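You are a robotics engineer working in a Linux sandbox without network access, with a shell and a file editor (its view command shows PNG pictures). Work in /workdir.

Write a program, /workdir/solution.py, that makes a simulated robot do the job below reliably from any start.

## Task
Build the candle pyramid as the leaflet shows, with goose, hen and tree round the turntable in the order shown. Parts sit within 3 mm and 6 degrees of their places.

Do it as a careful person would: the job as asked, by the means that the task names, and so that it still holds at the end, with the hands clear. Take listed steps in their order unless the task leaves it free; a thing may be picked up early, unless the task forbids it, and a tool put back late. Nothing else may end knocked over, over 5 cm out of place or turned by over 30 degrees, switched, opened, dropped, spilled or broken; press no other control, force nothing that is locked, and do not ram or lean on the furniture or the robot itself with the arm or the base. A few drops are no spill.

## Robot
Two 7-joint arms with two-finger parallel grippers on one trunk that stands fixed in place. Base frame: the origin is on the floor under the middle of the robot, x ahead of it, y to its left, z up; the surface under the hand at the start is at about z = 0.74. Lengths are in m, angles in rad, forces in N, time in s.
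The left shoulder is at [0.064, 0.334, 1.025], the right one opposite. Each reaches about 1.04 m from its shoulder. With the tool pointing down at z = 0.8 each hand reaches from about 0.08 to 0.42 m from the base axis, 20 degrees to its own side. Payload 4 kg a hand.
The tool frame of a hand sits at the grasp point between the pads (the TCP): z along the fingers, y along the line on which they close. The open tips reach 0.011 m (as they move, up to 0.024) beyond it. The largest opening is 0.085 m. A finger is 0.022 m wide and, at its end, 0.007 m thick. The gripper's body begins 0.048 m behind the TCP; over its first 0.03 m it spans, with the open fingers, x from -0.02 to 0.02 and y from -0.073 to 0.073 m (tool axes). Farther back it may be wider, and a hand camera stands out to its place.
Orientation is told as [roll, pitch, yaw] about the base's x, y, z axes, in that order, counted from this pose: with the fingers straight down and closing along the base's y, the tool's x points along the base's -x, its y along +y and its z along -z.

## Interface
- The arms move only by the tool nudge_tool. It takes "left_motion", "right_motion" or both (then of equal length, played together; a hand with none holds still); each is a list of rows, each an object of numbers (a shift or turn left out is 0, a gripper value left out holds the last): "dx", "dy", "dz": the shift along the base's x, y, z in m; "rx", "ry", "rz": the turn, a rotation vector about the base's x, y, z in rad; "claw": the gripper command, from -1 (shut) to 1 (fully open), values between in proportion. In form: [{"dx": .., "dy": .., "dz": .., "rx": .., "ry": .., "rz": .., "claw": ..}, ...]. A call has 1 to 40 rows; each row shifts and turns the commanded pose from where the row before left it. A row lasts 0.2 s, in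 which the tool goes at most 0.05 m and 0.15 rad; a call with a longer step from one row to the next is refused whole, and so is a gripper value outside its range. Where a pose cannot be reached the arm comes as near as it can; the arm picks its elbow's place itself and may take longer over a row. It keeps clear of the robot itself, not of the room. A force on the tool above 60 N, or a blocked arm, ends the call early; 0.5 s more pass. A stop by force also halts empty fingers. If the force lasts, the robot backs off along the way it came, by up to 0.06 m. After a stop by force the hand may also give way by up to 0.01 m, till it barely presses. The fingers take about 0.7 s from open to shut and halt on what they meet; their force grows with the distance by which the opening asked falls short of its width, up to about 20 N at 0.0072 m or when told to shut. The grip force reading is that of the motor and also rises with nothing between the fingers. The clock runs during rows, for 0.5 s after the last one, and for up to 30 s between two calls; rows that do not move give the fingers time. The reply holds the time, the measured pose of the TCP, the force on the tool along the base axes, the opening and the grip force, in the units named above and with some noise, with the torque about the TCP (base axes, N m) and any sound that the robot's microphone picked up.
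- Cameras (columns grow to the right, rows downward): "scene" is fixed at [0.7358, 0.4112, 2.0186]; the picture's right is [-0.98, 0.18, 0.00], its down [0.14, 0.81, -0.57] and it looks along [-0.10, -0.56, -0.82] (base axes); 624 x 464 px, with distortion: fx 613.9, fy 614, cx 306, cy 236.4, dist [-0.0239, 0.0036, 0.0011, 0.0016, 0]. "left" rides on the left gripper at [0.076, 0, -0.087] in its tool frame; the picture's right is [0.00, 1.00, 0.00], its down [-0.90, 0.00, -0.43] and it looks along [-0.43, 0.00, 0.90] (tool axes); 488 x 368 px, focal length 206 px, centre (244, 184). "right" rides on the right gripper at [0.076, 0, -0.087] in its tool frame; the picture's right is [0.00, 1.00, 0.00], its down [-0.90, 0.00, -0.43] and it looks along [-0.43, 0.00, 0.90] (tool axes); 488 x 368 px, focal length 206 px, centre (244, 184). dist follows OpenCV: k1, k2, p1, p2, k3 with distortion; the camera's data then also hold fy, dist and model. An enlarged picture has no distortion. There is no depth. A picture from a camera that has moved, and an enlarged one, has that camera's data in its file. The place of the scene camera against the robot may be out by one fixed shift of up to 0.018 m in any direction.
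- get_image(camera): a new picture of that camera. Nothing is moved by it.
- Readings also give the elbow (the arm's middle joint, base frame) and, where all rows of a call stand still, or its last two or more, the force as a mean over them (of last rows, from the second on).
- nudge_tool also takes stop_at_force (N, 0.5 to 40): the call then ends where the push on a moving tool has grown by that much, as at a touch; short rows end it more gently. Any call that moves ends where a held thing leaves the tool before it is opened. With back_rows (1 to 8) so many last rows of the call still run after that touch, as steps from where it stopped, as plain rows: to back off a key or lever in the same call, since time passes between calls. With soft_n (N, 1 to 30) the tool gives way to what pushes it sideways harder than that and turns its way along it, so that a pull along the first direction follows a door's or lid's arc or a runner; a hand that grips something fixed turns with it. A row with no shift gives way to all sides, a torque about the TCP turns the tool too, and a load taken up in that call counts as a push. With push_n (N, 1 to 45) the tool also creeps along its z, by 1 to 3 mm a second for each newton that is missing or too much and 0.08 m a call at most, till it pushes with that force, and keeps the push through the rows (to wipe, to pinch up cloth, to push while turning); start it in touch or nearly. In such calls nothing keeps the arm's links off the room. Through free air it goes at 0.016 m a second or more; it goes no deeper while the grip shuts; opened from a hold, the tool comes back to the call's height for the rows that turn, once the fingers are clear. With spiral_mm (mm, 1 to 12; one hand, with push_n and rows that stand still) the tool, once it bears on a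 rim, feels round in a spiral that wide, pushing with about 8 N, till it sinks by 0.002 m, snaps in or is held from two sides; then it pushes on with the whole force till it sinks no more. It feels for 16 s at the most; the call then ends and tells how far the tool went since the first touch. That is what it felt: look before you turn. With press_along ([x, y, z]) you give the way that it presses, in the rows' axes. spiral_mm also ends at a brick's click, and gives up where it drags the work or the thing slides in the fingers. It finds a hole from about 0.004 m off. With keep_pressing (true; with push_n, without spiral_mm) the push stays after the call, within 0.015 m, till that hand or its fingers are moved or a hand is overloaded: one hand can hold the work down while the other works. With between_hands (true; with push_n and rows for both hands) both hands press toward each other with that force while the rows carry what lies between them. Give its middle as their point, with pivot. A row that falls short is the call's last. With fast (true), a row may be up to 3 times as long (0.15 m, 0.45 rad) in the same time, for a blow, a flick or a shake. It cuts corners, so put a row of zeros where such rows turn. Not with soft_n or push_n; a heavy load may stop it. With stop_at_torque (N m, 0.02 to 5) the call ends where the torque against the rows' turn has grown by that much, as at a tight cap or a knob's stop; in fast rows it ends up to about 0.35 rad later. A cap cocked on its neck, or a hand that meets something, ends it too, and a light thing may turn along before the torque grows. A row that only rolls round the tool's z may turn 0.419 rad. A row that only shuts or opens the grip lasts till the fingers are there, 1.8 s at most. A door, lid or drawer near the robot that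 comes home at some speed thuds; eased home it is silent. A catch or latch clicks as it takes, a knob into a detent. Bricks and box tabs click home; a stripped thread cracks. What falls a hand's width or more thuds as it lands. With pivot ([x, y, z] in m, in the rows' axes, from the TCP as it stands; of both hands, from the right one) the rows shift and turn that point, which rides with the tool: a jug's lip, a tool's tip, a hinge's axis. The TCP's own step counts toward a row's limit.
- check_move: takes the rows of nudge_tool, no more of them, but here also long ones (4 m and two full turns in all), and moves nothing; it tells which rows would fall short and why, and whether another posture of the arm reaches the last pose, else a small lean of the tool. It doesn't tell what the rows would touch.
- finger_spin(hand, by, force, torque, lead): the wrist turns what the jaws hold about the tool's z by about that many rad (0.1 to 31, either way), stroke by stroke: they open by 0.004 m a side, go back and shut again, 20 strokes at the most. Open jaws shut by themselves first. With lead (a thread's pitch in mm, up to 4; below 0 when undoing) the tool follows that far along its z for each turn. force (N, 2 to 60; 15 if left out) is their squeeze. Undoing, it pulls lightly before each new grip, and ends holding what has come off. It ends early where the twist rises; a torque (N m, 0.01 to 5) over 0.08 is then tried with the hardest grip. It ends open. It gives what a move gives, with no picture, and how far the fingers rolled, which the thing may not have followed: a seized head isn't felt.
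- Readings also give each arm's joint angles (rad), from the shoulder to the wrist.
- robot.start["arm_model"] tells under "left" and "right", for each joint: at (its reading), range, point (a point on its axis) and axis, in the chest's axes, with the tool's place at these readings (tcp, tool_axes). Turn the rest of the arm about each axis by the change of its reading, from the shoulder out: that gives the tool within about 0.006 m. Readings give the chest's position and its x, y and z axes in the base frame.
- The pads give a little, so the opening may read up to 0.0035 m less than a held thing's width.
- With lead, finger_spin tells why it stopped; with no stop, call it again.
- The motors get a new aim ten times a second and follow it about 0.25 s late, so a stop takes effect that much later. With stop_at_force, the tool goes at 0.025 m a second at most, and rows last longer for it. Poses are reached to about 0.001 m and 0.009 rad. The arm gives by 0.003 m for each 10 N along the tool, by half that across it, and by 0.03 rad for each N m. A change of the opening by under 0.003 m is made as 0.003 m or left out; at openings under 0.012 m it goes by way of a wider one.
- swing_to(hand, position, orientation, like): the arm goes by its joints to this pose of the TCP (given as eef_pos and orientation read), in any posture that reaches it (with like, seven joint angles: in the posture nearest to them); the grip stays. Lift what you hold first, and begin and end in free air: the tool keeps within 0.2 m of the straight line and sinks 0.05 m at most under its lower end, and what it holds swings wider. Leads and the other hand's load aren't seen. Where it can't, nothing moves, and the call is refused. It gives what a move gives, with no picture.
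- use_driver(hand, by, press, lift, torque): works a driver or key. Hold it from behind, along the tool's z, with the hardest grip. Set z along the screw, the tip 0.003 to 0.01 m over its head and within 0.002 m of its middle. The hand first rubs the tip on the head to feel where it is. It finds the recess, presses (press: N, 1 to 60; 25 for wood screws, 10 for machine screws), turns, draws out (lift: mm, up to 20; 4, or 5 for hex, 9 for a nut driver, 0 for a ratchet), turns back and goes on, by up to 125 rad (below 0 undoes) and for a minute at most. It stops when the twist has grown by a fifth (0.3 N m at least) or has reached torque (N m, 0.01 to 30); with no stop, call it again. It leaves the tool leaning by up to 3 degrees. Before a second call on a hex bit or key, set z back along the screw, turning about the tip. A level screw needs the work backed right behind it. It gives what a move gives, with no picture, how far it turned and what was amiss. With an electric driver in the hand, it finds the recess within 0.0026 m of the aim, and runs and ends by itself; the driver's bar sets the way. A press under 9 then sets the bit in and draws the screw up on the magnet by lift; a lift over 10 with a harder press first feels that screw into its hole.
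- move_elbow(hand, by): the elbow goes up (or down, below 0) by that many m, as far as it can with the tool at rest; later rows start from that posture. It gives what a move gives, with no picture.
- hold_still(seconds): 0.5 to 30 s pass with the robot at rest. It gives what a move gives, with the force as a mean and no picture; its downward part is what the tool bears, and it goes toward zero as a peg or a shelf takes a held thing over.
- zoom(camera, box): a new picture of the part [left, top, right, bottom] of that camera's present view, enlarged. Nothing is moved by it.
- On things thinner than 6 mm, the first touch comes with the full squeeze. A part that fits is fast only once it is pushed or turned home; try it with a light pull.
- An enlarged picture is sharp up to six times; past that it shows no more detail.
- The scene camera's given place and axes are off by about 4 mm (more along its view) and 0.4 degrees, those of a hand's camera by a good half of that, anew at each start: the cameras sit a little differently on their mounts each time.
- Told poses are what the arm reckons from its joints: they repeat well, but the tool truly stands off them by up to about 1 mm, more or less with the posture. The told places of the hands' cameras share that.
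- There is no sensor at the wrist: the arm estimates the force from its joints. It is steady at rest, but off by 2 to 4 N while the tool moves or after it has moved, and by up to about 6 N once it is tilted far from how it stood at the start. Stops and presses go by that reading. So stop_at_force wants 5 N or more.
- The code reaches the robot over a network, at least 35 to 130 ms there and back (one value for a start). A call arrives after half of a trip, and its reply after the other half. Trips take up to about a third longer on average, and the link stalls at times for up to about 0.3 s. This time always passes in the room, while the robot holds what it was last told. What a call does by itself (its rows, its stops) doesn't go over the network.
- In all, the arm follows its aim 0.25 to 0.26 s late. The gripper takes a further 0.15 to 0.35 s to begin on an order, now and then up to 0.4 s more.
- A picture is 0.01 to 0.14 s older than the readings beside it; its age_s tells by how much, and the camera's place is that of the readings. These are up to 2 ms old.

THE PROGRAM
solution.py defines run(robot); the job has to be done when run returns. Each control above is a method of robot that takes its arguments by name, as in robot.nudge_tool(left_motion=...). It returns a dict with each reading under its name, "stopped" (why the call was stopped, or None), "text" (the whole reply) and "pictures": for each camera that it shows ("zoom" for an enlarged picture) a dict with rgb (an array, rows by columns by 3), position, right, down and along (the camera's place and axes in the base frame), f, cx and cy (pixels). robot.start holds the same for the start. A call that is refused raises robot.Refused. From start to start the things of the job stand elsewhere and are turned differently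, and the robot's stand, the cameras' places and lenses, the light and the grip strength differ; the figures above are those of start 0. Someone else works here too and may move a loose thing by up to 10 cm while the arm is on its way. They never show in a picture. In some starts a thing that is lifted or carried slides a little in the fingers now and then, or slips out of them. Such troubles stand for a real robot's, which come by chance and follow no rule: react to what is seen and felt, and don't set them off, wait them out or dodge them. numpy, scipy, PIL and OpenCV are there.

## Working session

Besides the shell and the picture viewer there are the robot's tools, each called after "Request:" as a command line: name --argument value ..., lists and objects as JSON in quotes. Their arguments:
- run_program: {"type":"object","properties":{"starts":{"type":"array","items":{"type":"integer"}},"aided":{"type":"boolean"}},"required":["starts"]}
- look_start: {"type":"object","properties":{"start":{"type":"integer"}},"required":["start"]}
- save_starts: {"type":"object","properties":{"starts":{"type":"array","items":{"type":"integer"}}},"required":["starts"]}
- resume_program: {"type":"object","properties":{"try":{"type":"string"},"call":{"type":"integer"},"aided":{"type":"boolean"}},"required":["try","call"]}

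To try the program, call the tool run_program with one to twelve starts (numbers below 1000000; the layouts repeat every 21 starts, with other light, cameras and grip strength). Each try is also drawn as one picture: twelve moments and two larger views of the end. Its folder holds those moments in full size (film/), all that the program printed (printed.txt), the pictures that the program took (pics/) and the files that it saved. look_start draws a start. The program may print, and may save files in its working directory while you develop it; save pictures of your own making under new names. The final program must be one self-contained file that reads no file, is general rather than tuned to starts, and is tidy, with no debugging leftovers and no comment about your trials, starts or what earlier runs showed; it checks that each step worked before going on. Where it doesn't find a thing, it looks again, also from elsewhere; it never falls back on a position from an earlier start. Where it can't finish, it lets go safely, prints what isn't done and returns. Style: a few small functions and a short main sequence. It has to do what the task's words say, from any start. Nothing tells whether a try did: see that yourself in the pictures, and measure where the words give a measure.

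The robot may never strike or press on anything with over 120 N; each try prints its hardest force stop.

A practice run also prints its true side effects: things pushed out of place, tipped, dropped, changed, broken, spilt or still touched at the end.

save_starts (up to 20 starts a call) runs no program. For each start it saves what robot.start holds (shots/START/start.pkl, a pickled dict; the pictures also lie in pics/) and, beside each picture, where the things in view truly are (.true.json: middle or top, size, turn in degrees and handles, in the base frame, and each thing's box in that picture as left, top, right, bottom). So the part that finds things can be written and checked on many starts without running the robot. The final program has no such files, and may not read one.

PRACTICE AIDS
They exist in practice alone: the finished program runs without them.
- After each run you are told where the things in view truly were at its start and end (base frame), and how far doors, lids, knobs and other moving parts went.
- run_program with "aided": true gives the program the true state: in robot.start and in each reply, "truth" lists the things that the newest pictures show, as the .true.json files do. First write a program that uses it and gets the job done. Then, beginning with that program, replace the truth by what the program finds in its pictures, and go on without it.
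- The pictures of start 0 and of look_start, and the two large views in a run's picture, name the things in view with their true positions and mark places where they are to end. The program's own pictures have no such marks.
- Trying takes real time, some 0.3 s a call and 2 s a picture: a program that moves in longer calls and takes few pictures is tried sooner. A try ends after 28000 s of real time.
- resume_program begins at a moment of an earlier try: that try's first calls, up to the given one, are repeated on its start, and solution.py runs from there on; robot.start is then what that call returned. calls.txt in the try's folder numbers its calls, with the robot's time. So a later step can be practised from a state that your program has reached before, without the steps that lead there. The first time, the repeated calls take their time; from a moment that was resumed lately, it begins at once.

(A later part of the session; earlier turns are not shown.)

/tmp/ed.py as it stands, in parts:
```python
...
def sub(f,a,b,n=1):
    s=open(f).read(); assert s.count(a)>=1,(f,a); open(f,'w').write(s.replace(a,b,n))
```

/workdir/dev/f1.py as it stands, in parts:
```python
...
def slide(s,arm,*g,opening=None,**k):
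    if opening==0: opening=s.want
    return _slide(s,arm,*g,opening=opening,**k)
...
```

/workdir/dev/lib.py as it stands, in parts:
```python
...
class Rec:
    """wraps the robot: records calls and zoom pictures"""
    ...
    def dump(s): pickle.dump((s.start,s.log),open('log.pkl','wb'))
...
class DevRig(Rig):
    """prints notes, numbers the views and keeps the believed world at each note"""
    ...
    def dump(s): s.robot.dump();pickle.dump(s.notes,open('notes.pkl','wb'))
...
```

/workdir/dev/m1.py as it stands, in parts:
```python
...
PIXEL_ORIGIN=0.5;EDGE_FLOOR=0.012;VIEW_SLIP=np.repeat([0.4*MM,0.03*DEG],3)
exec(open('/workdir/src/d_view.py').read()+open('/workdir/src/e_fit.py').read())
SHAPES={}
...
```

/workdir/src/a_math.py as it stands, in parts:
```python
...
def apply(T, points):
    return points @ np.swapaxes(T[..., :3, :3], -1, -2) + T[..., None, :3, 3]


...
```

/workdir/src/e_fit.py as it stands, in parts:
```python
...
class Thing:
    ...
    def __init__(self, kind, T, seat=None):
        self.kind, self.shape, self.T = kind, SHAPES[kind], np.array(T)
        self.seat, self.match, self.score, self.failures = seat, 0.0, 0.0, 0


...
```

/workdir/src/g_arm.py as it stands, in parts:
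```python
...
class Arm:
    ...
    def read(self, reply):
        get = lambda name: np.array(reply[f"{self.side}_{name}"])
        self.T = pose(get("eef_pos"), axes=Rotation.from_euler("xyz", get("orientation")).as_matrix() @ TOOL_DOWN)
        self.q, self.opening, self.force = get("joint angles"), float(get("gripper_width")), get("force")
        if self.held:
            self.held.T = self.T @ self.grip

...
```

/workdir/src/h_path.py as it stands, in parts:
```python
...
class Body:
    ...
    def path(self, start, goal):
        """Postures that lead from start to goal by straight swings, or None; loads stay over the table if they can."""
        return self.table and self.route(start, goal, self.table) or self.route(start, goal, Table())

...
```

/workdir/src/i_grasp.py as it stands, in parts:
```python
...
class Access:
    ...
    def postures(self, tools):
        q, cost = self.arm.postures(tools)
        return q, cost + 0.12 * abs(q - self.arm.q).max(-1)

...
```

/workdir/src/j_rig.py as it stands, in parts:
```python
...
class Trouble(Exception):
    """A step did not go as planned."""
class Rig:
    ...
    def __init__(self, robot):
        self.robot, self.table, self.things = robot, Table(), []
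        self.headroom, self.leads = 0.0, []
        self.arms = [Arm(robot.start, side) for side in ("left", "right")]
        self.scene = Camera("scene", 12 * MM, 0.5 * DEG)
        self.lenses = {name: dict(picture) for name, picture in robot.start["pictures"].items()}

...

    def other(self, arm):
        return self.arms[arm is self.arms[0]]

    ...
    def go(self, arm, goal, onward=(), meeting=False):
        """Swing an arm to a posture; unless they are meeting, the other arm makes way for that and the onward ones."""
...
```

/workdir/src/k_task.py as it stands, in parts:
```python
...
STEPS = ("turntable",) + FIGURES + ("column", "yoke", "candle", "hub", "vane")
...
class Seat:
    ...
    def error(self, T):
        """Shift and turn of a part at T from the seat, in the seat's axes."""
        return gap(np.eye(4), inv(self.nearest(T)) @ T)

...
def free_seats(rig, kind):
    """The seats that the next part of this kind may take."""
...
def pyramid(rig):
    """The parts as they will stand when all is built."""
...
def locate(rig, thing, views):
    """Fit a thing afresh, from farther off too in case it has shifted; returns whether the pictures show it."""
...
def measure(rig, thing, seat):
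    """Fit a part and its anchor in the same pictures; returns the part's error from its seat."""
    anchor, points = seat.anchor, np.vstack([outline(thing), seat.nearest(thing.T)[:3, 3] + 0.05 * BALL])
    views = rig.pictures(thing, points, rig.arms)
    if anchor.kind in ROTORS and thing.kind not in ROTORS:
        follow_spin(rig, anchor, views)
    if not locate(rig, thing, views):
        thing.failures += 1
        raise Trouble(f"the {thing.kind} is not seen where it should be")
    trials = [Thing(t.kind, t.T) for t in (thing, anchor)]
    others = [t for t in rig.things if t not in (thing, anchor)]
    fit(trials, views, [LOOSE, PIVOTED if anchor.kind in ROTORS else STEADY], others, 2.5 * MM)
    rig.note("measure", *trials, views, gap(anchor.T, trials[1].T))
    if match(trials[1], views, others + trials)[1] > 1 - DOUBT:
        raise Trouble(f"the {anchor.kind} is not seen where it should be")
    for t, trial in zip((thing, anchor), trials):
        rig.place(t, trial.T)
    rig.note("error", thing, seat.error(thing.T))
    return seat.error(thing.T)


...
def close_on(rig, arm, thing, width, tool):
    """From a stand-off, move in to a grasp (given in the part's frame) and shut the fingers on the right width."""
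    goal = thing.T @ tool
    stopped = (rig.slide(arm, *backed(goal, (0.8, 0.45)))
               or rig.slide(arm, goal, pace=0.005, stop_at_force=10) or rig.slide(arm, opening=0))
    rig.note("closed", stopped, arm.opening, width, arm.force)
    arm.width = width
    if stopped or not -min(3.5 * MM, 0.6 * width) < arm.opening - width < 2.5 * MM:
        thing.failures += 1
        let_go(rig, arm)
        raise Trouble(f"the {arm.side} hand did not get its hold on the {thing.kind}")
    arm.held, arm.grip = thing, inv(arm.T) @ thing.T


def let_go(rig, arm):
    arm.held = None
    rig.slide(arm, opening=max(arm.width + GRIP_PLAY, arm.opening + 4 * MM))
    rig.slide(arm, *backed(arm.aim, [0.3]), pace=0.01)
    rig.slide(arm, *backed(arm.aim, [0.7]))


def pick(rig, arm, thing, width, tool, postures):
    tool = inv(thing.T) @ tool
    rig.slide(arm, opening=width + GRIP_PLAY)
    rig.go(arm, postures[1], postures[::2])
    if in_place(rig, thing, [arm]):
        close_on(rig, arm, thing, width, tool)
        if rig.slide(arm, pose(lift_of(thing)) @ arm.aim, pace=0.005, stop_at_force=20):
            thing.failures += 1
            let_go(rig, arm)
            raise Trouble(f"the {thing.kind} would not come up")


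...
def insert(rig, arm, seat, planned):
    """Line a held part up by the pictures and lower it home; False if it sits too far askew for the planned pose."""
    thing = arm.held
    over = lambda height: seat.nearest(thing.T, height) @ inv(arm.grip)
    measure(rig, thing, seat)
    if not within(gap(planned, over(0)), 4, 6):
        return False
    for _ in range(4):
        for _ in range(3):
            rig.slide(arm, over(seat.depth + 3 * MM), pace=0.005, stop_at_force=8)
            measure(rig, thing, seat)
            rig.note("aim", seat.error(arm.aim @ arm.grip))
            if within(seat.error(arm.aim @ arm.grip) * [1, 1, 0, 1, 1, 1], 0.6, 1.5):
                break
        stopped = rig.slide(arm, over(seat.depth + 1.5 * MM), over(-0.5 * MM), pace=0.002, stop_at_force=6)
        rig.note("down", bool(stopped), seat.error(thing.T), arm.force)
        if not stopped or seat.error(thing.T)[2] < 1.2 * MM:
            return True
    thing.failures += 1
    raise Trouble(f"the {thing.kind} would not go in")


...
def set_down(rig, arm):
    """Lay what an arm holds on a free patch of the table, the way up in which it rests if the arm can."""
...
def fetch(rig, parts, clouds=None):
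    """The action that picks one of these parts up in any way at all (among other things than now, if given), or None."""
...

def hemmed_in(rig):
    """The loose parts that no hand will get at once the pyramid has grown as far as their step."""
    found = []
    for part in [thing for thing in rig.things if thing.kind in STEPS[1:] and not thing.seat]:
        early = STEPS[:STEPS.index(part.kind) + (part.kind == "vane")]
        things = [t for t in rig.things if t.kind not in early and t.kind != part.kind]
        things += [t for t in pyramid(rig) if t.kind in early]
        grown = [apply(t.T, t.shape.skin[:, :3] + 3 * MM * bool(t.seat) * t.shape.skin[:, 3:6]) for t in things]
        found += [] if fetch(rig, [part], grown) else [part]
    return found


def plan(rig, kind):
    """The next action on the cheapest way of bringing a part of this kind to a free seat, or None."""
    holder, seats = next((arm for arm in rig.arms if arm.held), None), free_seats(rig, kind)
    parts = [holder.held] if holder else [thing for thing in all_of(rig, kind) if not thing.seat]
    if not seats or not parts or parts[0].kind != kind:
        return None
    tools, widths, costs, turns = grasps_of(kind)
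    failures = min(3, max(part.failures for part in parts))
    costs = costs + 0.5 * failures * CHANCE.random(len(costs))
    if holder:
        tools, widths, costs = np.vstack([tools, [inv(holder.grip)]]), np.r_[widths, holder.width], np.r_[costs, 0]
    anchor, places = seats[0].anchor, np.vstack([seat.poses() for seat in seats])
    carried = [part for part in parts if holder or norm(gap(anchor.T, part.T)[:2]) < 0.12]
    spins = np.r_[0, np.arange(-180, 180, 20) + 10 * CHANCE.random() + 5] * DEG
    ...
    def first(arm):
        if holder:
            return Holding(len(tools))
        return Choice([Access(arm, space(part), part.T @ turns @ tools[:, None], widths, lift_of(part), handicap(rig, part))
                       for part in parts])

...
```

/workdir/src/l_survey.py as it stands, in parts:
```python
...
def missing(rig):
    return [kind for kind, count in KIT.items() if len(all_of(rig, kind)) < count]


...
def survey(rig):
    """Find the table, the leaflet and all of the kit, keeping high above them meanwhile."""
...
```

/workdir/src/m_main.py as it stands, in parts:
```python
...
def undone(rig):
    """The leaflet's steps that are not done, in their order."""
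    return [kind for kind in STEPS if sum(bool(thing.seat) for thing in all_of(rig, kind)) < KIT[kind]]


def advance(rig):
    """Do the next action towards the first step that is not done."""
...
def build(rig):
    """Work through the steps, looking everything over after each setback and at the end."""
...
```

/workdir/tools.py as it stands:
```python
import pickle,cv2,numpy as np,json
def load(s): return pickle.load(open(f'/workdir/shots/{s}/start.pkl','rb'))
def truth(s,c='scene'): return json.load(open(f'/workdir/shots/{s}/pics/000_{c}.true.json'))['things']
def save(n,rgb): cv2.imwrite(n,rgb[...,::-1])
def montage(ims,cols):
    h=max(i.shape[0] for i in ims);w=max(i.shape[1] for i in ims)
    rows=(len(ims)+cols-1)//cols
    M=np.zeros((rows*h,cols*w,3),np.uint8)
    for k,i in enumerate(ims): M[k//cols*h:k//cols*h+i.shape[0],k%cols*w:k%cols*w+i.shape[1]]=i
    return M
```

```bash
cd /workdir; cat src/l_*.py src/m_*.py; cat dev/lib.py dev/lib2.py dev/f1.py; cat solution.py
```

```text
# ---------------------------------------------------------------- the survey

KIT = {"stand": 1, "rack": 1, "yoke": 1, "turntable": 1, "hub": 1, "tree": 1, "hen": 1, "goose": 1, "block": 1,
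       "tripod": 1, "column": 3, "candle": 3, "vane": 6}

# Where the holders keep their parts: kind of holder, kinds of part, poses in the holder's frame.
SLOTS = {"stand": (("column", "candle"), pose(grid((-30, 30), (-55, 0, 55), [14.2]) * MM)),
         "rack": (("vane",), pose(grid([0], np.arange(-2.5, 3) * 55, [33.6]) * MM, -3.2 * DEG * X))}


def missing(rig):
    return [kind for kind, count in KIT.items() if len(all_of(rig, kind)) < count]


def look_from(rig, arm, target, side, elevation=58, distance=0.46):
    """Point a hand's camera at a place, from so many degrees to one side of its shoulder; False if it cannot."""
    azimuth = np.arctan2(*(arm.shoulder - target)[1::-1]) / DEG + side
    options = grid((0, -20, 20, -40, 40), (0, -12, 12, -24), (0, 0.08, 0.18))
    tools = [viewpoints(target, distance + c, bearing(azimuth + a, min(elevation + b, 85))) for a, b, c in options]
    return rig.travel(arm, np.vstack(tools), np.repeat(abs(options) @ [0.02, 0.03, 5], len(tools[0])))


def inspect(rig, places, sides=(40, -40)):
    """Enlarged pictures of these places: by the nearer free hand from either side, then by the scene's camera."""
    views, free = [], [arm for arm in rig.arms if not arm.held]
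    for arm in free:
        mine = [place for place in places if min(free, key=lambda a: norm(a.shoulder - place)) is arm]
        mine = sorted(mine, key=lambda place: abs(place[1])) or [min(places, key=lambda p: norm(arm.shoulder - p))]
        for place, side in zip(mine + mine[-1:], itertools.cycle(sides)):
            if look_from(rig, arm, place, side):
                views += [rig.snap(arm, p + 0.17 * BALL * [1, 1, 0.5]) for p in places if norm(p - place) < 0.3]
        rig.park(arm)
    return views + [rig.snap(None, place + 0.17 * BALL) for place in places]


def patches(points, radius, strays=0):
    """The middles of patches of this radius that cover the points but for so many strays, the fullest first."""
    found = []
    while len(points) > strays:
        patch = max(cKDTree(points).query_ball_point(points, radius), key=len)
        found.append((points[patch].min(0) + points[patch].max(0)) / 2)
        points = np.delete(points, patch, 0)
    return found


def spots(rig, views):
    """The middles of the patches of table in which something of the kit's colours is still unexplained."""
    cells, evidence = rig.table.cells(rig.things[0].T[:3, 3], 0.8, 0.006, [0.012]), rig.evidence(views)
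    votes = np.max([evidence.at(cells, colour) for colour in (WOOD, RED, GREEN)], 0)
    return patches(cells[votes > min(0.35, 0.7 * votes.max())], 0.15, 2)[:8]


def fill_slots(rig, holder, views):
    """Add the parts that are seen standing in a holder."""
    kinds, slots = SLOTS[holder.kind]
    evidence = rig.evidence(views)
    for T in holder.T @ slots:
        wanted = [kind for kind in kinds if kind in missing(rig)]
        if wanted and all(norm(gap(T, other.T)[:3]) > 8 * MM for other in rig.things):
            thing = max((judge(kind, [T], evidence) for kind in wanted), key=lambda t: t.score)
            rig.note("slot", thing, thing.score, gap(T, thing.T))
            if thing.match > SURE and norm(gap(T, thing.T)[:3]) < 4 * MM:
                rig.things.append(thing)


def fill_seats(rig, views):
    """Add the missing parts that are seen to sit in their seats."""
    for kind in STEPS:
        for seat in free_seats(rig, kind):
            if kind in missing(rig):
                thing = judge(kind, seat.poses()[:1], rig.evidence(views))
                rig.note("seat", thing, seat.error(thing.T))
                if thing.match > SURE and within(seat.error(thing.T), 12, 15):
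                    thing.seat = seat if seat.takes(thing) else None
                    rig.things.append(thing)


def take_stock(rig, views, centre, radius):
    """Add the missing things that the pictures show beyond doubt; holders also serve to correct the cameras."""
    def add(kind, sure):
        thing = find(kind, rig.evidence(views), centre, radius)
        rig.note("found", thing, thing.score - thing.match)
        rig.things += [thing] * bool(thing.match > sure)
        return thing.match > sure

    for _ in range(2):
        if any([add(kind, SURE - 0.15) for kind in missing(rig) if kind in SLOTS]):
            flat = rig.things[:1] + [thing for thing in rig.things if thing.kind in SLOTS]
            for reach in (7 * MM, 5 * MM, 3 * MM):
                fit(flat, [view for view in views if view.enlarged], [FLAT] * len(flat), rig.things, reach, calibrate=True)
            rig.note("calib", *flat, *[gap(np.eye(4), c.fix) for c in dict.fromkeys(v.camera for v in views)])
        fill_seats(rig, views)
        for holder in [thing for thing in rig.things if thing.kind in SLOTS]:
            fill_slots(rig, holder, views)
        for kind in missing(rig):
            while kind not in SLOTS and kind in missing(rig) and add(kind, SURE):
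                pass


def search(rig, views, places, radius):
    """Look at these places, then wherever something is unexplained, till nothing of the kit is missing."""
    centre, rig.headroom, rig.leads = np.mean(places, 0), HEADROOM, []
    try:
        for sides in ((40, -40), (0, 75), (-75, 20), (55, -20)):
            views = views + inspect(rig, places, sides)
            take_stock(rig, views, centre, radius + norm(places - centre).max())
            if not set(missing(rig)) - {"block", "tripod"}:
                return
            views += [rig.snap(None, apply(rig.things[0].T, 0.65 * BALL * [1, 1, 0]))]
            places, centre, radius = spots(rig, views)[:4] or places, rig.things[0].T[:3, 3], 0.5
    finally:
        rig.headroom = 0


def align_scene(base, view):
    """Shift the scene camera so that it sees the base where the hands' cameras do."""
    shifts = grid(*[np.arange(-42, 43, 1.5) * MM] * 2, [0])
    shift = shifts[edge_votes(view, pose(shifts) @ base.T, contour(base, view, count=150), 1.6).argmax()]
    view.camera.fix = inv(view.told) @ pose(-shift) @ view.T
    fit([base], [view], [np.full(6, 1e-5)], reach=3 * MM, calibrate=True)


def find_base(rig):
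    """Find the pyramid's base and correct the cameras on it; returns the pictures that were taken."""
    wide = [rig.snap(arm) for arm in (None, *rig.arms)]
    for azimuth in (0, 45, -45, 80, -80):
        centre, close = find("base", rig.evidence(wide), 0.55 * X, 0.9).T[:3, 3] + 0.02 * Z, []
        scene = rig.snap(None, centre + 0.2 * BALL)
        for arm in rig.arms:
            for side in (-45, 45):
                if look_from(rig, arm, centre, side):
                    close.append(rig.snap(arm, centre + 0.17 * BALL))
                    wide.append(rig.snap(arm))
            rig.park(arm)
        base = find("base", rig.evidence(close or wide), centre, 0.16)
        fit([base], close, [FLAT], reach=6 * MM, calibrate=True)
        rig.note("base", base, close, base.T[:3, 3])
        if base.match > SURE:
            align_scene(base, scene)
            rig.things.append(base)
            return close + [scene] + wide
        for arm in rig.arms:
            arm.camera.fix = np.eye(4)
            if look_from(rig, arm, polar(0.75, azimuth, TABLE), 0):
                wide.append(rig.snap(arm))
            rig.park(arm)
    raise Trouble("the pyramid's base was not found")


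def survey(rig):
    """Find the table, the leaflet and all of the kit, keeping high above them meanwhile."""
    rig.headroom = HEADROOM
    for arm in rig.arms:
        rig.park(arm)
    views = find_base(rig)
    wide, centre = [view for view in views if not view.enlarged], rig.things[0].T[:3, 3]
    rig.table.height = centre[2]
    rig.things.append(find_leaflet(rig.evidence(wide), centre))
    rig.table.trace(rig.evidence(wide), centre)
    search(rig, views, spots(rig, wide) or [centre], 0.3)


def belied(rig, thing, views):
    """Whether the pictures show that a thing is not where it is believed to be, nor close by."""
    views = views_of(thing, views)
    if match(thing, views, rig.things, 1.5 * MM)[1] < 0.4:
        return False
    trial = Thing(thing.kind, thing.T)
    fit([trial], views, [LOOSE], [t for t in rig.things if t is not thing], 5 * MM)
    rig.note("doubted", thing, match(thing, views, rig.things, 1.5 * MM), trial, gap(thing.T, trial.T))
    return trial.match < SURE - 0.1 or not within(gap(thing.T, trial.T), 5, 10)


def follow_base(rig):
    """Find the base again after it was shifted, and all that stands on it with it."""
    base = rig.things[0]
    views = inspect(rig, [base.T[:3, 3] + 0.02 * Z])
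    others = [t for t in rig.things[1:] if not t.seat]
    found = find("base", Evidence(views, others, rig.table), base.T[:3, 3], 0.25)
    rig.note("base", found, views, gap(base.T, found.T))
    if found.match > SURE:
        rig.place(base, min(found.T @ yawed(np.arange(3) * 120 * DEG), key=lambda T: norm(gap(base.T, T)[3:])))


def review(rig):
    """Check that every thing is where it is believed to be, and look for those that are not."""
    for arm in rig.arms:
        rig.park(arm)
    standing = [t for t in rig.things if t.kind != "leaflet" and all(t is not arm.held for arm in rig.arms)]
    middles = np.array([apply(t.T, t.shape.middle[None])[0] for t in standing])
    views = [rig.snap(None, place + 0.2 * BALL) for place in patches(middles, 0.13)]
    if belied(rig, rig.things[0], views):
        follow_base(rig)
    for rotor in [t for t in standing if t.kind in ROTORS and t.seat]:
        follow_spin(rig, rotor, views_of(rotor, views))
    for thing in standing[1:]:
        if thing in rig.things and belied(rig, thing, views):
            rig.forget(thing)
    rig.note("review", views, missing(rig))
    if rig.leads or set(missing(rig)) & set(STEPS):
        search(rig, views, patches(np.array(rig.leads or [rig.things[0].T[:3, 3]]), 0.12), 0.25)


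# ---------------------------------------------------------------- the job

def undone(rig):
    """The leaflet's steps that are not done, in their order."""
    return [kind for kind in STEPS if sum(bool(thing.seat) for thing in all_of(rig, kind)) < KIT[kind]]


def advance(rig):
    """Do the next action towards the first step that is not done."""
    kind, holder = undone(rig)[0], next((arm for arm in rig.arms if arm.held), None)
    action = None if holder and holder.held.failures > 2 and CHANCE.random() < 0.5 else plan(rig, kind)
    if action:
        return action()
    if holder:
        set_down(rig, holder)
    raise Trouble(f"no way was found to bring a {kind} to its place")


def build(rig):
    """Work through the steps, looking everything over after each setback and at the end."""
    unsure, most, idle = False, 0, 0
    while idle < PATIENCE:
        try:
            if unsure or not undone(rig):
                review(rig)
                if not undone(rig):
                    return
            unsure = False
            advance(rig)
            idle += 1
        except Trouble as trouble:
            print(f"Setback: {trouble}.")
            rig.note("trouble", trouble)
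            unsure, idle = True, idle + 3
        if (seated := sum(bool(thing.seat) for thing in rig.things)) > most:
            most, idle = seated, 0


def withdraw(rig):
    """Lay down whatever is still held and draw both hands back."""
    for arm in rig.arms:
        for _ in range(3):
            try:
                if arm.held:
                    set_down(rig, arm)
                rig.park(arm)
                break
            except Trouble as trouble:
                print(f"Setback: {trouble}.")


def run(robot):
    rig = Rig(robot)
    try:
        survey(rig)
        build(rig)
    except Trouble as trouble:
        print(f"Stopped: {trouble}.")
    if undone(rig):
        withdraw(rig)
    print("Not done: " + ", ".join(undone(rig)) if undone(rig) else "The pyramid is built.")
"""dev loader: exec all src files into the caller's namespace"""
import glob,sys,pickle,time
sys.path.insert(0,'/workdir')
from tools import load,truth,save,montage
for _f in sorted(glob.glob('/workdir/src/*.py')): exec(compile(open(_f).read(),_f,'exec'))
np.set_printoptions(precision=4,suppress=True,linewidth=170)
KIND={'pyramid base':'base','turned column':'column','pyramid candle':'candle','pyramid turntable':'turntable','wooden goose':'goose','wooden hen':'hen','wooden apple tree':'tree','pyramid yoke':'yoke','vane hub':'hub','pyramid vane':'vane'}
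def rough_things(tr):
    out=[]
    for t in tr:
        k=KIND[t['name']];sh=SHAPES[k];T=pose(t['centre'],Z*t['yaw']*DEG)
        mid=sh.middle*[0,0,1] if k in('goose','hen') else sh.middle
        out.append(Thing(k,T@pose(-mid)))
    return out
class Rec:
    """wraps the robot: records calls and zoom pictures"""
    def __init__(s,robot): s.r=robot;s.start=robot.start;s.Refused=robot.Refused;s.log=[];s.tag='';s.last=robot.start
    def __getattr__(s,n):
        def f(**k):
            t0=time.time()
            try: r=getattr(s.r,n)(**k)
            except s.r.Refused as e: s.log.append((n,k,{'refused':str(e)},s.tag,0));raise
            s.log.append((n,k,r,s.tag,time.time()-t0))
            if 'clock' in r and 'left_eef_pos' in r: s.last=r
            return r
        return f
    def dump(s): pickle.dump((s.start,s.log),open('log.pkl','wb'))
def fmt(x):
    if isinstance(x,Thing): return f'{x.kind}({x.match:.2f})'
    if isinstance(x,np.ndarray) and x.shape==(6,): return '['+' '.join(f'{v:.1f}' for v in x[:3]*1000)+' | '+' '.join(f'{v:.1f}' for v in x[3:]/DEG)+']'
    if isinstance(x,(float,np.floating)): return f'{x:.4g}'
    if isinstance(x,list) and x and isinstance(x[0],View): return 'v'+','.join(str(getattr(v,'n','?')) for v in x)
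    if isinstance(x,list): return '['+' '.join(map(fmt,x))+']'
    return str(x)
class DevRig(Rig):
    """prints notes, numbers the views and keeps the believed world at each note"""
    def __init__(s,robot): Rig.__init__(s,robot);s.nv=0;s.notes=[];s.out=open('notes.txt','w');s.t0=time.process_time()
    def snap(s,*a,**k):
        v=Rig.snap(s,*a,**k);v.n=s.nv;s.nv+=1;return v
    def note(s,*a):
        r=s.robot;line=f"{len(getattr(r,'log',()))} t={getattr(r,'last',{}).get('clock',0):.0f} c={time.process_time()-s.t0:.0f} "+' '.join(map(fmt,a));s.out.write(line+'\n');s.out.flush()
        vs=next((x for x in a if isinstance(x,list) and x and isinstance(x[0],View)),[])
        s.notes.append(dict(line=line,clock=getattr(r,'last',{}).get('clock',0),seats=[t.seat and (s.things.index(t.seat.anchor),t.seat.local) for t in s.things],hands=[(a.held and s.things.index(a.held),a.grip,a.width,a.aim) for a in s.arms],views=[v.n for v in vs],things=[(t.kind,t.T.copy()) for t in s.things],focus=[s.things.index(x) for x in a if isinstance(x,Thing) and x in s.things],fix={c.name:c.fix for c in [x.camera for x in s.arms]+[s.scene]}))
    def dump(s): s.robot.dump();pickle.dump(s.notes,open('notes.pkl','wb'))
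def E(x,y,z,*a): return pose((x,y,z),axes=Rotation.from_euler('xyz',a or (0,0,0),degrees=True).as_matrix())
def world2():
    W=[('base',E(.7006,.1316,.74,0,0,-90)),('turntable',E(.5522,.5329,.7406,-18.07,-9.02,46.9)@pose(3*MM*Z)),('yoke',E(.7999,.4666,.7473,-3.78,-6.54,-124.75)),
     ('goose',E(.5462,.1027,.74,0,0,131.3)),('hen',E(.534,.045,.74,0,0,37.7)),('tree',E(.6065,-.3096,.74)),('hub',E(.6005,-.4068,.74,0,0,78.7)),
     ('stand',E(.6391,.3448,.74)),('rack',E(.7002,-.1952,.74)),('block',E(.5991,.5226,.74,0,0,3.7)),('tripod',E(.7837,.3712,.74,0,0,32.2)),('leaflet',E(.9415,.088,.74))]
    W+=[('column',E(.6697,y,.7546)) for y in(.2897,.3447,.4)]+[('candle',E(.6092,y,.7537)) for y in(.29,.345,.4)]
    W+=[('vane',E(.7005,y,.7736,-3.2,0,0)) for y in(-.0576,-.1126,-.2226)]+[('vane',E(.8982,-.0398,.7521,-64.6,0,-100.8)),('vane',E(.6104,-.1311,.752,-64,0,50.8)),('vane',E(.5281,-.1701,.752,-64,0,79.4))]
    return [Thing(k,T) for k,T in W]

class Fake:
    """kinematics only"""
    class Refused(Exception): pass
    def __init__(s,start): s.start=start;s.arms={k:Arm(start,k) for k in('left','right')};s.clock=0
    def reply(s):
        r={'stopped':None,'clock':s.clock}
        for k,a in s.arms.items():
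            r.update({k+'_eef_pos':a.T[:3,3],k+'_orientation':Rotation.from_matrix(a.T[:3,:3]@TOOL_DOWN).as_euler('xyz'),k+'_joint angles':a.q,k+'_gripper_width':a.opening,k+'_force':np.zeros(3),k+'_finger_force':0})
        return r
    def swing_to(s,hand,position,orientation,like):
        a=s.arms[hand];s.clock+=.7+abs(a.q-like).max()/.34;a.q=np.array(like);a.T=a.forward(a.q[None])[0][0];return s.reply()
    def nudge_tool(s,**k):
        for h,a in s.arms.items():
            for row in k.get(h+'_motion',()):
                a.T=moved(a.T,np.array([row.get(n,0) for n in('dx','dy','dz','rx','ry','rz')],float));q,ok=a.follow(a.q,a.T[None]);a.q=q[0];s.clock+=.2
                if not ok[0]: print('   !! unreachable row',h,a.q.round(2))
                if 'claw' in row: a.opening=(row['claw']+1)/2*.085;s.clock+=.8
        s.clock+=.6;return s.reply()
    def zoom(s,camera,box):
        p=dict(s.start['pictures'][camera]);p['rgb']=np.zeros((8,8,3),np.uint8);s.clock+=.15
        return {'pictures':{'zoom':p},'stopped':None}
exec(open('/workdir/dev/lib.py').read())
def world(s):
    if s==2: return world2()
    return [Thing(*t) for t in pickle.load(open(f'/workdir/tmp/world{s}.pkl','rb'))]
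def fake_rig(s):
    rig=DevRig(Fake(load(s)));rig.things=world(s);rig.headroom=0
    try: rig.table.sides=pickle.load(open(f'/workdir/tmp/sides{s}.pkl','rb'))
    except FileNotFoundError: pass
    return rig
"""dry run on saved worlds: python3 dev/f1.py "[0,1]" """
exec(open('/workdir/dev/lib2.py').read())
import traceback
def locate(rig,thing,views): return True
def follow_spin(*a): pass
def measure(rig,thing,seat): return seat.error(thing.T)
Rig.pictures=lambda *a: []
_slide=Rig.slide
def slide(s,arm,*g,opening=None,**k):
    if opening==0: opening=s.want
    return _slide(s,arm,*g,opening=opening,**k)
Rig.slide=slide
_close=close_on
def close_on(rig,arm,thing,width,tool): rig.want=width;return _close(rig,arm,thing,width,tool)
for s in eval(sys.argv[1]):
    rig=fake_rig(s);out=[];T0=time.time();plans=[]
    rig.note=lambda *a: plans.append(a) if a[0]=='plan' else None
    t0=time.time();H=hemmed_in(rig);out.append(f'hemmed {[t.kind for t in H]} {time.time()-t0:.0f}s')
    for t in H:
        try:
            a=fetch(rig,[t])
            if not a: raise Trouble('cannot fetch')
            a();set_down(rig,next(a for a in rig.arms if a.held));out.append(f'->{t.T[:2,3].round(2)}')
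        except Trouble as e:
            out.append(f'**{e}**')
            for a in rig.arms: a.held=None
    for n in range(150):
        todo=[k for k in undone(rig) if any(not t.seat for t in all_of(rig,k))]
        if not todo: break
        kind=todo[0];t0=time.time();plans.clear()
        try:
            action=plan(rig,kind)
            if not action: raise Trouble('no plan')
            name=action.func.__name__;p=plans[-1] if plans else (0,0,0,'-');t1=time.time()-t0
            action()
            if name not in('put','pick') or p[2]>(6.5 if kind=='vane' else 2.5) or time.time()-t0>8: out.append(f"{kind[:4]}:{name[:4]}{p[3][0]}({p[2]:.1f}"+(f",{p[6]:.0f}d" if name=='spin' else '')+(f",w{p[5][-1]*1000:.0f}" if kind=='vane' and name=='pick' else '')+(f",{t1:.0f}s+{time.time()-t0-t1:.0f}" if time.time()-t0>8 else '')+')')
        except Trouble as e:
            out.append(f'**{kind} FAIL {e} {time.time()-t0:.0f}s**')
            t=next((a.held for a in rig.arms if a.held),None) or next(t for t in all_of(rig,kind) if not t.seat)
            for a in rig.arms: a.held=None
            st=free_seats(rig,kind)[0];t.T=st.poses()[0];t.seat=st
    print(s,f'cpu {time.time()-T0:.0f} sim {rig.robot.clock:.0f}',' '.join(out),flush=True)
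exec(open('/workdir/dev/lib.py').read())
import traceback
def run(robot):
    rec=Rec(robot);rig=DevRig(rec)
    try:
        for arm in rig.arms: rig.park(arm)
        rec.tag='first';wide=[rig.snap(a) for a in(None,*rig.arms)]
        B=find('base',wide,[],rig.table,np.array([.55,0,0]),.9);rig.note('base',B,B.score,B.T[:3,3])
        C=B.T[:3,3]+[0,0,.02];rec.tag='scene';sv=rig.snap(None,C+.2*BALL);V=[];rig.things=[B]
        for arm in rig.arms:
            for side in(-45,45):
                if look_from(rig,arm,C,side,58,.46):
                    rec.tag='base';V.append(rig.snap(arm,C+.17*BALL));rec.tag='wide';wide.append(rig.snap(arm))
                else: rig.note('no look',arm.side)
            rig.park(arm)
        B=find('base',V,[],rig.table,C,.06);rig.note('base',B,B.score,B.T[:3,3])
        fit([B],V,[FLAT],reach=6*MM,calibrate=True);align_scene(B,sv);rig.things=[B]
        rig.note('calib',B,V,*[gap(np.eye(4),c.fix) for c in [a.camera for a in rig.arms]+[rig.scene]])
        rec.tag='wide';wide.append(rig.snap(None))
        rig.things.append(find_leaflet(wide,[B],rig.table,C));rig.note('leaflet',rig.things[1])
        S=spots(rig,wide,C,.62);rig.note('spots',[str(s[:2].round(2)) for s in S]);rec.tag='tile'
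        for s in S+[C]: rig.snap(None,s+.17*BALL)
        for arm in rig.arms:
            mine=sorted([s for s in S if nearer_arm(rig,s) is arm],key=lambda s:norm(s-C))
            for k,s in enumerate(mine):
                for side in((40,),(-40,))[k%2]+((-40,40)[k%2],)*(k==len(mine)-1):
                    if not look_from(rig,arm,s,side,58,.46): rig.note('no look',arm.side);continue
                    for o in S+[C]:
                        if norm(o-s)<.33: rig.snap(arm,o+.17*BALL*[1,1,.5])
            if mine: rig.park(arm)
        rig.note('end')
    except Exception: traceback.print_exc(file=sys.stdout)
    finally: rig.dump()
```

```bash
cd /workdir; cat dev/ed.py dev/logs.py; nproc; free -g; ls runs | tail -20; du -sh runs; df -h . | tail -1
```

```text
import re
def sub(f,a,b,n=1):
    s=open(f).read(); assert s.count(a)>=1,(f,a); open(f,'w').write(s.replace(a,b,n))
exec(open('/workdir/dev/lib.py').read())
def rundir(n,start=None):
    g=sorted(glob.glob('/workdir/runs/*' if n is None else f'/workdir/runs/{int(n):03d}_start{"*" if start is None else start}'));return g[-1]
def readlog(n,start=None): return pickle.load(open(rundir(n,start)+'/log.pkl','rb'))
def logviews(n,start=None):
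    st,log=readlog(n,start);arms=[Arm(st,s) for s in('left','right')];cams={a.side:a.camera for a in arms};cams['scene']=Camera('scene',.012,.5*DEG);V=[]
    for i,(name,k,r,tag,dt) in enumerate(log):
        if 'left_eef_pos' in r:
            for a in arms: a.read(r)
        if name=='zoom' and 'pictures' in r:
            v=View(r['pictures']['zoom'],cams[k['camera']],body_of(arms),np.ptp(k['box'])<min(r['pictures']['zoom']['rgb'].shape[1],488)-1 or any(k['box'][:2]));v.tag=tag;v.call=i+1;v.truth=r.get('truth');v.tools={a.side:(a.T,a.q,a.opening) for a in arms};V.append(v)
    return V,arms,st
def draw(view,things,scale=1,others=(),label=None):
    im=cv2.resize(view.rgb,None,fx=scale,fy=scale,interpolation=cv2.INTER_CUBIC if scale>1 else cv2.INTER_AREA)
    for t in things:
        e=contour(t,view,list(things)+list(others),500)
        if not len(e): continue
        px,n,_=edge_normals(view,apply(t.T,e[:,:3]),e[:,3:]@t.T[:3,:3].T)
        off,st=find_edges(view,px,n,4)
        ok=((abs(off)<1)&(st>0)).any(1)
        for p,o in zip(px,ok): cv2.circle(im,tuple(np.round(((p+.5)*scale-.5)*16).astype(int)),11,(0,255,255) if o else (0,0,255),-1,cv2.LINE_AA,4)
    if label is not None: cv2.putText(im,str(label),(3,14),0,.5,(0,255,0),1)
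    return im
def mk(shape,T):
    SHAPES['x']=shape;return Thing('x',T)
2
               total        used        free      shared  buff/cache   available
Mem:               3           0           3           0           0           3
Swap:              0           0           0
010_start23
010_start44
011_start0
011_start14
011_start7
012_start1
012_start13
012_start5
013_start10
013_start11
013_start12
013_start15
013_start16
013_start17
013_start18
013_start3
013_start4
013_start6
013_start8
013_start9
1.8G	runs
/dev/vda        252G  3.3G   78G   5% /
```

```bash
cd /workdir; ls -la runs/010_start23 | head -20; ls runs/010_start23/pics | wc -l; head -40 runs/010_start23/calls.txt; export OPENBLAS_NUM_THREADS=1; python3 - <<'E'
import pickle,collections
st,log=pickle.load(open('runs/010_start23/log.pkl','rb'))
c=collections.defaultdict(list)
for n,k,r,tag,dt in log: c[n].append((dt,len(r.get('pictures',{}))))
for n,v in c.items(): print(n,len(v),sum(x[0] for x in v),sum(x[1] for x in v))
r=[r for n,k,r,_,_ in log if n=='nudge_tool'][3]
print(r['text']); print(r.keys())
E
```

```text
total 163696
drwxr-xr-x  4 agent agent      4096 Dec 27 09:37 .
drwxr-xr-x 38 agent agent      4096 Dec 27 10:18 ..
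-rw-r--r--  1 agent agent     10060 Jan  1  1970 calls.txt
drwxr-xr-x  2 agent agent      4096 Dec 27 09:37 film
-rw-r--r--  1 agent agent   1727786 Jan  1  1970 film.png
-rw-r--r--  1 agent agent 164887534 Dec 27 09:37 log.pkl
-rw-r--r--  1 agent agent    933856 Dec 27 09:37 notes.pkl
-rw-r--r--  1 agent agent     15601 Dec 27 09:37 notes.txt
drwxr-xr-x  2 agent agent     20480 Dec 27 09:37 pics
-rw-r--r--  1 agent agent       163 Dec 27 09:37 printed.txt
-rw-r--r--  1 agent agent      1256 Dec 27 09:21 solution.py
502
1 2.2 s swing_to
2 2.3 s zoom
3 5.8 s swing_to
4 8.9 s swing_to
5 8.9 s zoom
6 11.9 s swing_to
7 14.7 s swing_to
8 14.7 s zoom
9 18.0 s swing_to
10 21.0 s swing_to
11 21.1 s zoom
12 23.4 s swing_to
13 23.4 s zoom
14 26.0 s swing_to
15 28.5 s swing_to
16 28.5 s zoom
17 31.4 s swing_to
18 31.4 s zoom
19 35.1 s nudge_tool
20 38.3 s swing_to
21 40.2 s swing_to
22 40.2 s zoom
23 40.3 s zoom
24 41.7 s nudge_tool
25 42.8 s nudge_tool
26 44.0 s nudge_tool
27 45.3 s nudge_tool
28 48.4 s swing_to
29 51.1 s swing_to
30 54.9 s swing_to
31 57.8 s swing_to
32 58.0 s zoom
33 58.0 s zoom
34 58.1 s zoom
35 59.3 s nudge_tool
36 59.4 s zoom
37 59.4 s zoom
38 59.5 s zoom
39 62.3 s nudge_tool
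40 62.3 s zoom
swing_to 118 335.7689037322998 0
zoom 248 210.87697982788086 248
nudge_tool 164 265.95483136177063 0
clock: 44.0
left_eef_pos: [0.5209, 0.5493, 0.8187]
left_orientation: [0.326, -0.761, -1.241]
left_force: [2.1, 1.9, 0.0]
left_mean force: [2.03, 1.89, -0.14]
left_moment: [-0.34, 0.34, -0.42]
left_gripper_width: 0.0075
left_finger_force: 20.2
left_joint angles: [-0.895, 0.86, 0.007, 1.731, -1.04, 1.002, -0.339]
left_elbow: [0.2548, 0.583, 1.2989]
right_eef_pos: [0.4734, -0.403, 1.0447]
right_orientation: [0.0, 0.002, -2.093]
right_force: [1.0, 0.4, 0.8]
right_mean force: [0.99, 0.42, 0.76]
right_moment: [0.07, 0.17, 0.0]
right_gripper_width: 0.0852
right_finger_force: 0.2
right_joint angles: [0.442, 0.337, 0.864, 1.56, -0.262, 1.363, 1.499]
right_elbow: [0.1931, -0.2759, 1.4199]
left joints allow a turn about the tool's z of: [5.236, -2.793]
chest position: [-0.0001, 0.0001, 1.0246]
chest axes: [[1.0, 0.0, 0.0], [0.0, 1.0, 0.0], [0.0, 0.0, 1.0]]
dict_keys(['stopped', 'text', 'clock', 'left_eef_pos', 'left_orientation', 'left_force', 'left_mean force', 'left_moment', 'left_gripper_width', 'left_finger_force', 'left_joint angles', 'left_elbow', 'right_eef_pos', 'right_orientation', 'right_force', 'right_mean force', 'right_moment', 'right_gripper_width', 'right_finger_force', 'right_joint angles', 'right_elbow', "left joints allow a turn about the tool's z of", 'chest position', 'chest axes', 'truth', 'pictures'])
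```

```bash
cd /workdir; export OPENBLAS_NUM_THREADS=1; python3 - <<'E'
import sys; sys.path.insert(0,'dev')
from ed import sub
k='src/k_task.py'
sub('src/e_fit.py',"self.seat, self.match, self.score, self.failures = seat, 0.0, 0.0, 0","self.seat, self.match, self.score, self.failures, self.cramped = seat, 0.0, 0.0, 0, None")
sub('src/j_rig.py',"self.headroom, self.leads = 0.0, []","self.headroom, self.leads, self.part = 0.0, [], None")
sub('src/j_rig.py',"""    def other(self, arm):""","""    def holder(self):
        return next((arm for arm in self.arms if arm.held), None)

    def other(self, arm):""")
sub(k,"""    if not locate(rig, thing, views):
        thing.failures += 1
""","""    if not locate(rig, thing, views):
""")
sub(k,"""        thing.failures += 1
        if not any(arm.held for arm in rig.arms):
""","""        if not rig.holder():
""")
sub(k,"""        thing.failures += 1
        let_go(rig, arm)
        raise Trouble(f"the {arm.side} hand""","""        let_go(rig, arm)
        raise Trouble(f"the {arm.side} hand""")
sub(k,"""    tool = inv(thing.T) @ tool
    rig.slide(arm, opening=width + GRIP_PLAY)
    rig.go(arm, postures[1], postures[::2])""","""    tool, rig.part = inv(thing.T) @ tool, thing
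    rig.slide(arm, opening=width + GRIP_PLAY)
    rig.go(arm, postures[1], postures[::2])""")
sub(k,"""            thing.failures += 1
            let_go(rig, arm)
""","""            let_go(rig, arm)
""")
sub(k,"""        stopped = rig.slide(arm, over(seat.depth + 1.5 * MM), over(-0.5 * MM), pace=0.002, stop_at_force=6)
        rig.note("down", bool(stopped), seat.error(thing.T), arm.force)
        if not stopped or seat.error(thing.T)[2] < 1.2 * MM:
            return True
    thing.failures += 1
""","""        stopped = rig.slide(arm, over(seat.depth + 1.5 * MM), over(-0.5 * MM), pace=0.002, stop_at_force=6)
        rig.note("down", bool(stopped), seat.error(thing.T), arm.force)
        if measure(rig, thing, seat)[2] < max(2 * MM, seat.depth / 3):
            return True
""")
sub(k,"""    thing.failures += 1
    let_go(rig, arm)


# ---""","""    thing.failures, thing.cramped = thing.failures + 1, False
    let_go(rig, arm)


# ---""")
s=open(k).read()
a=s.index("def hemmed_in(rig):");b=s.index("def plan(rig, kind):")
s=s[:a]+'''def hemmed_in(rig, part):
    """Whether no hand will get at a loose part once the pyramid has grown as far as its step."""
    if part.cramped is None:
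        early = STEPS[:STEPS.index(part.kind) + (part.kind == "vane")]
        things = [t for t in rig.things if t.kind not in early and t.kind != part.kind]
        things += [t for t in pyramid(rig) if t.kind in early]
        grown = [apply(t.T, t.shape.skin[:, :3] + 3 * MM * bool(t.seat) * t.shape.skin[:, 3:6]) for t in things]
        part.cramped = bool(early) and not fetch(rig, [part], grown)
    return part.cramped


'''+s[b:]
s=s.replace("holder, seats = next((arm for arm in rig.arms if arm.held), None), free_seats(rig, kind)","holder, seats = rig.holder(), free_seats(rig, kind)")
s=s.replace("""    if not seats or not parts or parts[0].kind != kind:
""","""    if not seats or not parts:
""")
open(k,'w').write(s)
m='src/m_main.py'
s=open(m).read()
a=s.index("def advance(rig):");b=s.index("def build(rig):")
s=s[:a]+'''def advance(rig):
    """Do the next action towards the first step that is not done; parts that it would hem in are moved away first."""
    kind, holder = undone(rig)[0], rig.holder()
    if holder and (holder.held.kind != kind or holder.held.failures > 2 and CHANCE.random() < 0.5):
        return set_down(rig, holder)
    later = [] if holder else [t for t in rig.things if t.kind in undone(rig)[1:] and not t.seat and t.failures < 4]
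    rescues = (fetch(rig, [part]) for part in later if hemmed_in(rig, part))
    if not (action := next(filter(None, rescues), None) or plan(rig, kind)):
        raise Trouble(f"no way was found to bring a {kind} to its place")
    action()


'''+s[b:]
s=s.replace("""            unsure, idle = True, idle + 3
""","""            unsure, idle = True, idle + 3
            if rig.part:
                rig.part.failures += 1
""")
open(m,'w').write(s)
E
cat > dev/runner.py <<'E'
import os
os.environ['OPENBLAS_NUM_THREADS']='1'
exec(open('/workdir/dev/lib.py').read())
import traceback
class Enough(Exception): pass
class CappedRig(DevRig):
    def note(s,*a):
        DevRig.note(s,*a)
        s.troubles=getattr(s,'troubles',0)+(a[0]=='trouble')
        if s.troubles>=MAX_TROUBLES or time.time()-s.w0>60*MAX_MINUTES: s.troubles=-99;s.w0=time.time();raise Enough
MAX_TROUBLES,MAX_MINUTES=5,40
def run(robot):
    rig=CappedRig(Rec(robot));rig.w0=time.time()
    try:
        survey(rig);rig.note('surveyed',missing(rig))
        build(rig);rig.note('end',undone(rig))
        print('undone',undone(rig))
    except Enough: print('cut short; undone',undone(rig))
    except Exception: traceback.print_exc(file=sys.stdout)
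    finally: rig.dump()
E
cp dev/runner.py solution.py
python3 - <<'E'
s=open('/workdir/dev/f1.py').read()
a=s.index("    t0=time.time();H=hemmed_in");b=s.index("    for n in range(150)")
s=s[:a]+'''    t0=time.time();H=[t for t in rig.things if t.kind in STEPS and hemmed_in(rig,t)];out.append(f'hemmed {[t.kind for t in H]} {time.time()-t0:.0f}s')
    for t in H:
        try:
            a=fetch(rig,[t])
            if not a: raise Trouble('cannot fetch')
            a();set_down(rig,rig.holder());out.append(f'->{t.T[:2,3].round(2)}')
        except Trouble as e:
            out.append(f'**{e}**')
            for a in rig.arms: a.held=None
'''+s[b:]
open('/workdir/dev/f1.py','w').write(s)
E
python3 dev/f1.py "[2]"
```

```text
2 cpu 128 sim 670 hemmed [] 14s tree:putl(0.2,0s+8) cand:putr(0.2,0s+13) vane:handr(4.5) vane:handr(4.4) vane:spinr(6.8,-85d) vane:handr(4.6)
```

Request:
run_program --starts '[2,3,4]' --aided true

```text
start 2: the program ran to its end; ended at 854 s after 658 calls; force stops 0; side effects: pyr hub is still touched; picture: runs/014_start2/film.png
truly, at the start (base frame, m): pyramid base middle [0.702, 0.131, 0.764], turned -90.0 degrees; turned column middle [0.67, 0.4, 0.82], turned -90.0 degrees; pyramid candle middle [0.61, 0.4, 0.791], turned -90.0 degrees; turned column middle [0.67, 0.345, 0.82], turned -90.0 degrees; pyramid candle middle [0.61, 0.345, 0.791], turned -90.0 degrees; turned column middle [0.67, 0.29, 0.82], turned -90.0 degrees; pyramid candle middle [0.61, 0.29, 0.791], turned -90.0 degrees; pyramid turntable middle [0.525, 0.542, 0.82], turned -133.0 degrees; wooden goose middle [0.548, 0.101, 0.765], turned 132.0 degrees; wooden hen middle [0.533, 0.043, 0.759], turned 38.0 degrees; wooden apple tree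 middle [0.607, -0.311, 0.765], turned 72.0 degrees; pyramid yoke middle [0.818, 0.456, 0.751], turned -125.0 degrees; vane hub middle [0.601, -0.408, 0.767], turned 79.0 degrees; pyramid vane middle [0.752, -0.059, 0.772], turned 0.0 degrees; pyramid vane middle [0.752, -0.114, 0.772], turned 0.0 degrees; pyramid vane middle [0.888, -0.09, 0.751], turned -101.0 degrees
truly, at the end (base frame, m): pyramid base middle [0.702, 0.131, 0.764], turned -90.0 degrees; turned column middle [0.665, 0.067, 0.837], turned -50.0 degrees; pyramid candle middle [0.607, 0.131, 0.809], turned 178.0 degrees; turned column middle [0.665, 0.195, 0.837], turned -106.0 degrees; pyramid candle middle [0.749, 0.049, 0.809], turned -91.0 degrees; turned column middle [0.776, 0.132, 0.837], turned -23.0 degrees; pyramid candle middle [0.748, 0.212, 0.809], turned -121.0 degrees; pyramid turntable middle [0.701, 0.131, 0.853], turned 16.0 degrees; wooden goose middle [0.668, 0.141, 0.818], turned -105.0 degrees; wooden hen middle [0.708, 0.098, 0.812], turned 16.0 degrees; wooden apple tree middle [0.725, 0.156, 0.818], turned 15.0 degrees; pyramid yoke middle [0.693, 0.115, 0.895], turned 150.0 degrees; vane hub middle [0.7, 0.13, 0.982], turned 61.0 degrees; pyramid vane middle [0.752, -0.059, 0.772], turned 0.0 degrees; pyramid vane middle [0.752, -0.114, 0.772], turned 0.0 degrees; pyramid vane middle [0.888, -0.09, 0.751], turned -101.0 degrees
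cut short; undone ['hub', 'vane']

start 3: the program ran to its end; ended at 906 s after 592 calls; force stops 0; side effects: pyr vane is still touched; picture: runs/014_start3/film.png
truly, at the start (base frame, m): pyramid base middle [0.704, 0.106, 0.764], turned -94.0 degrees; turned column middle [0.697, 0.4, 0.82], turned -86.0 degrees; pyramid candle middle [0.638, 0.396, 0.791], turned -86.0 degrees; turned column middle [0.702, 0.346, 0.82], turned -86.0 degrees; pyramid candle middle [0.642, 0.341, 0.791], turned -86.0 degrees; turned column middle [0.706, 0.291, 0.82], turned -86.0 degrees; pyramid candle middle [0.646, 0.286, 0.791], turned -86.0 degrees; pyramid turntable middle [0.545, 0.55, 0.821], turned -104.0 degrees; wooden goose middle [0.62, -0.066, 0.765], turned 165.0 degrees; wooden hen middle [0.571, -0.134, 0.759], turned -154.0 degrees; wooden apple tree middle [0.886, -0.438, 0.765], turned -23.0 degrees; pyramid yoke middle [0.856, 0.375, 0.762], turned 148.0 degrees; vane hub middle [0.549, -0.292, 0.767], turned 99.0 degrees; pyramid vane middle [0.751, -0.073, 0.772], turned -1.0 degrees; pyramid vane middle [0.751, -0.128, 0.772], turned -1.0 degrees; pyramid vane middle [0.679, -0.216, 0.76], turned 29.0 degrees
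truly, at the end (base frame, m): pyramid base middle [0.704, 0.106, 0.764], turned -94.0 degrees; turned column middle [0.671, 0.173, 0.837], turned -59.0 degrees; pyramid candle middle [0.755, 0.184, 0.809], turned -136.0 degrees; turned column middle [0.663, 0.045, 0.837], turned -125.0 degrees; pyramid candle middle [0.745, 0.021, 0.809], turned -89.0 degrees; turned column middle [0.777, 0.101, 0.837], turned -29.0 degrees; pyramid candle middle [0.61, 0.112, 0.809], turned -125.0 degrees; pyramid turntable middle [0.704, 0.106, 0.853], turned -138.0 degrees; wooden goose middle [0.682, 0.132, 0.818], turned -137.0 degrees; wooden hen middle [0.69, 0.074, 0.812], turned -21.0 degrees; wooden apple tree middle [0.737, 0.112, 0.818], turned 34.0 degrees; pyramid yoke middle [0.694, 0.09, 0.895], turned 146.0 degrees; vane hub middle [0.705, 0.106, 0.946], turned 132.0 degrees; pyramid vane middle [0.775, 0.121, 0.938], turned 12.0 degrees; pyramid vane middle [0.753, 0.052, 0.941], turned -48.0 degrees; pyramid vane middle [0.728, 0.175, 0.941], turned 72.0 degrees
cut short; undone ['vane']

start 4: the program ran to its end; ended at 833 s after 622 calls; force stops 0; side effects: none; picture: runs/014_start4/film.png
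truly, at the start (base frame, m): pyramid base middle [0.713, 0.113, 0.764], turned -85.0 degrees; turned column middle [0.635, 0.404, 0.82], turned -95.0 degrees; pyramid candle middle [0.575, 0.409, 0.791], turned -95.0 degrees; turned column middle [0.63, 0.349, 0.82], turned -95.0 degrees; pyramid candle middle [0.57, 0.355, 0.791], turned -95.0 degrees; turned column middle [0.624, 0.294, 0.82], turned -95.0 degrees; pyramid candle middle [0.565, 0.3, 0.791], turned -95.0 degrees; pyramid turntable middle [0.81, 0.522, 0.819], turned 168.0 degrees; wooden goose middle [0.551, -0.082, 0.765], turned -29.0 degrees; wooden hen middle [0.852, -0.339, 0.759], turned 58.0 degrees; wooden apple tree middle [0.521, -0.19, 0.765], turned -59.0 degrees; pyramid yoke middle [0.825, 0.366, 0.757], turned 92.0 degrees; vane hub middle [0.607, -0.424, 0.767], turned -56.0 degrees; pyramid vane middle [0.728, -0.065, 0.772], turned 2.0 degrees; pyramid vane middle [0.599, -0.238, 0.751], turned 36.0 degrees; pyramid vane middle [0.773, -0.215, 0.754], turned 26.0 degrees
truly, at the end (base frame, m): pyramid base middle [0.713, 0.113, 0.764], turned -85.0 degrees; turned column middle [0.671, 0.174, 0.837], turned -114.0 degrees; pyramid candle middle [0.62, 0.105, 0.809], turned -142.0 degrees; turned column middle [0.787, 0.12, 0.837], turned -76.0 degrees; pyramid candle middle [0.753, 0.199, 0.809], turned -54.0 degrees; turned column middle [0.682, 0.046, 0.837], turned -98.0 degrees; pyramid candle middle [0.768, 0.036, 0.809], turned -52.0 degrees; pyramid turntable middle [0.713, 0.113, 0.853], turned 48.0 degrees; wooden goose middle [0.68, 0.105, 0.818], turned -71.0 degrees; wooden hen middle [0.738, 0.089, 0.812], turned 47.0 degrees; wooden apple tree middle [0.721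, 0.146, 0.818], turned -39.0 degrees; pyramid yoke middle [0.702, 0.128, 0.895], turned 35.0 degrees; vane hub middle [0.84, -0.111, 0.767], turned -30.0 degrees; pyramid vane middle [0.728, -0.065, 0.772], turned 2.0 degrees; pyramid vane middle [0.599, -0.238, 0.751], turned 36.0 degrees; pyramid vane middle [0.773, -0.215, 0.754], turned 26.0 degrees
Setback: the hub would not go in.
Setback: no way was found to bring a goose to its place.
Setback: no way was found to bring a goose to its place.
Setback: no way was found to bring a goose to its place.
Setback: no way was found to bring a goose to its place.
cut short; undone ['goose', 'hub', 'vane']
```

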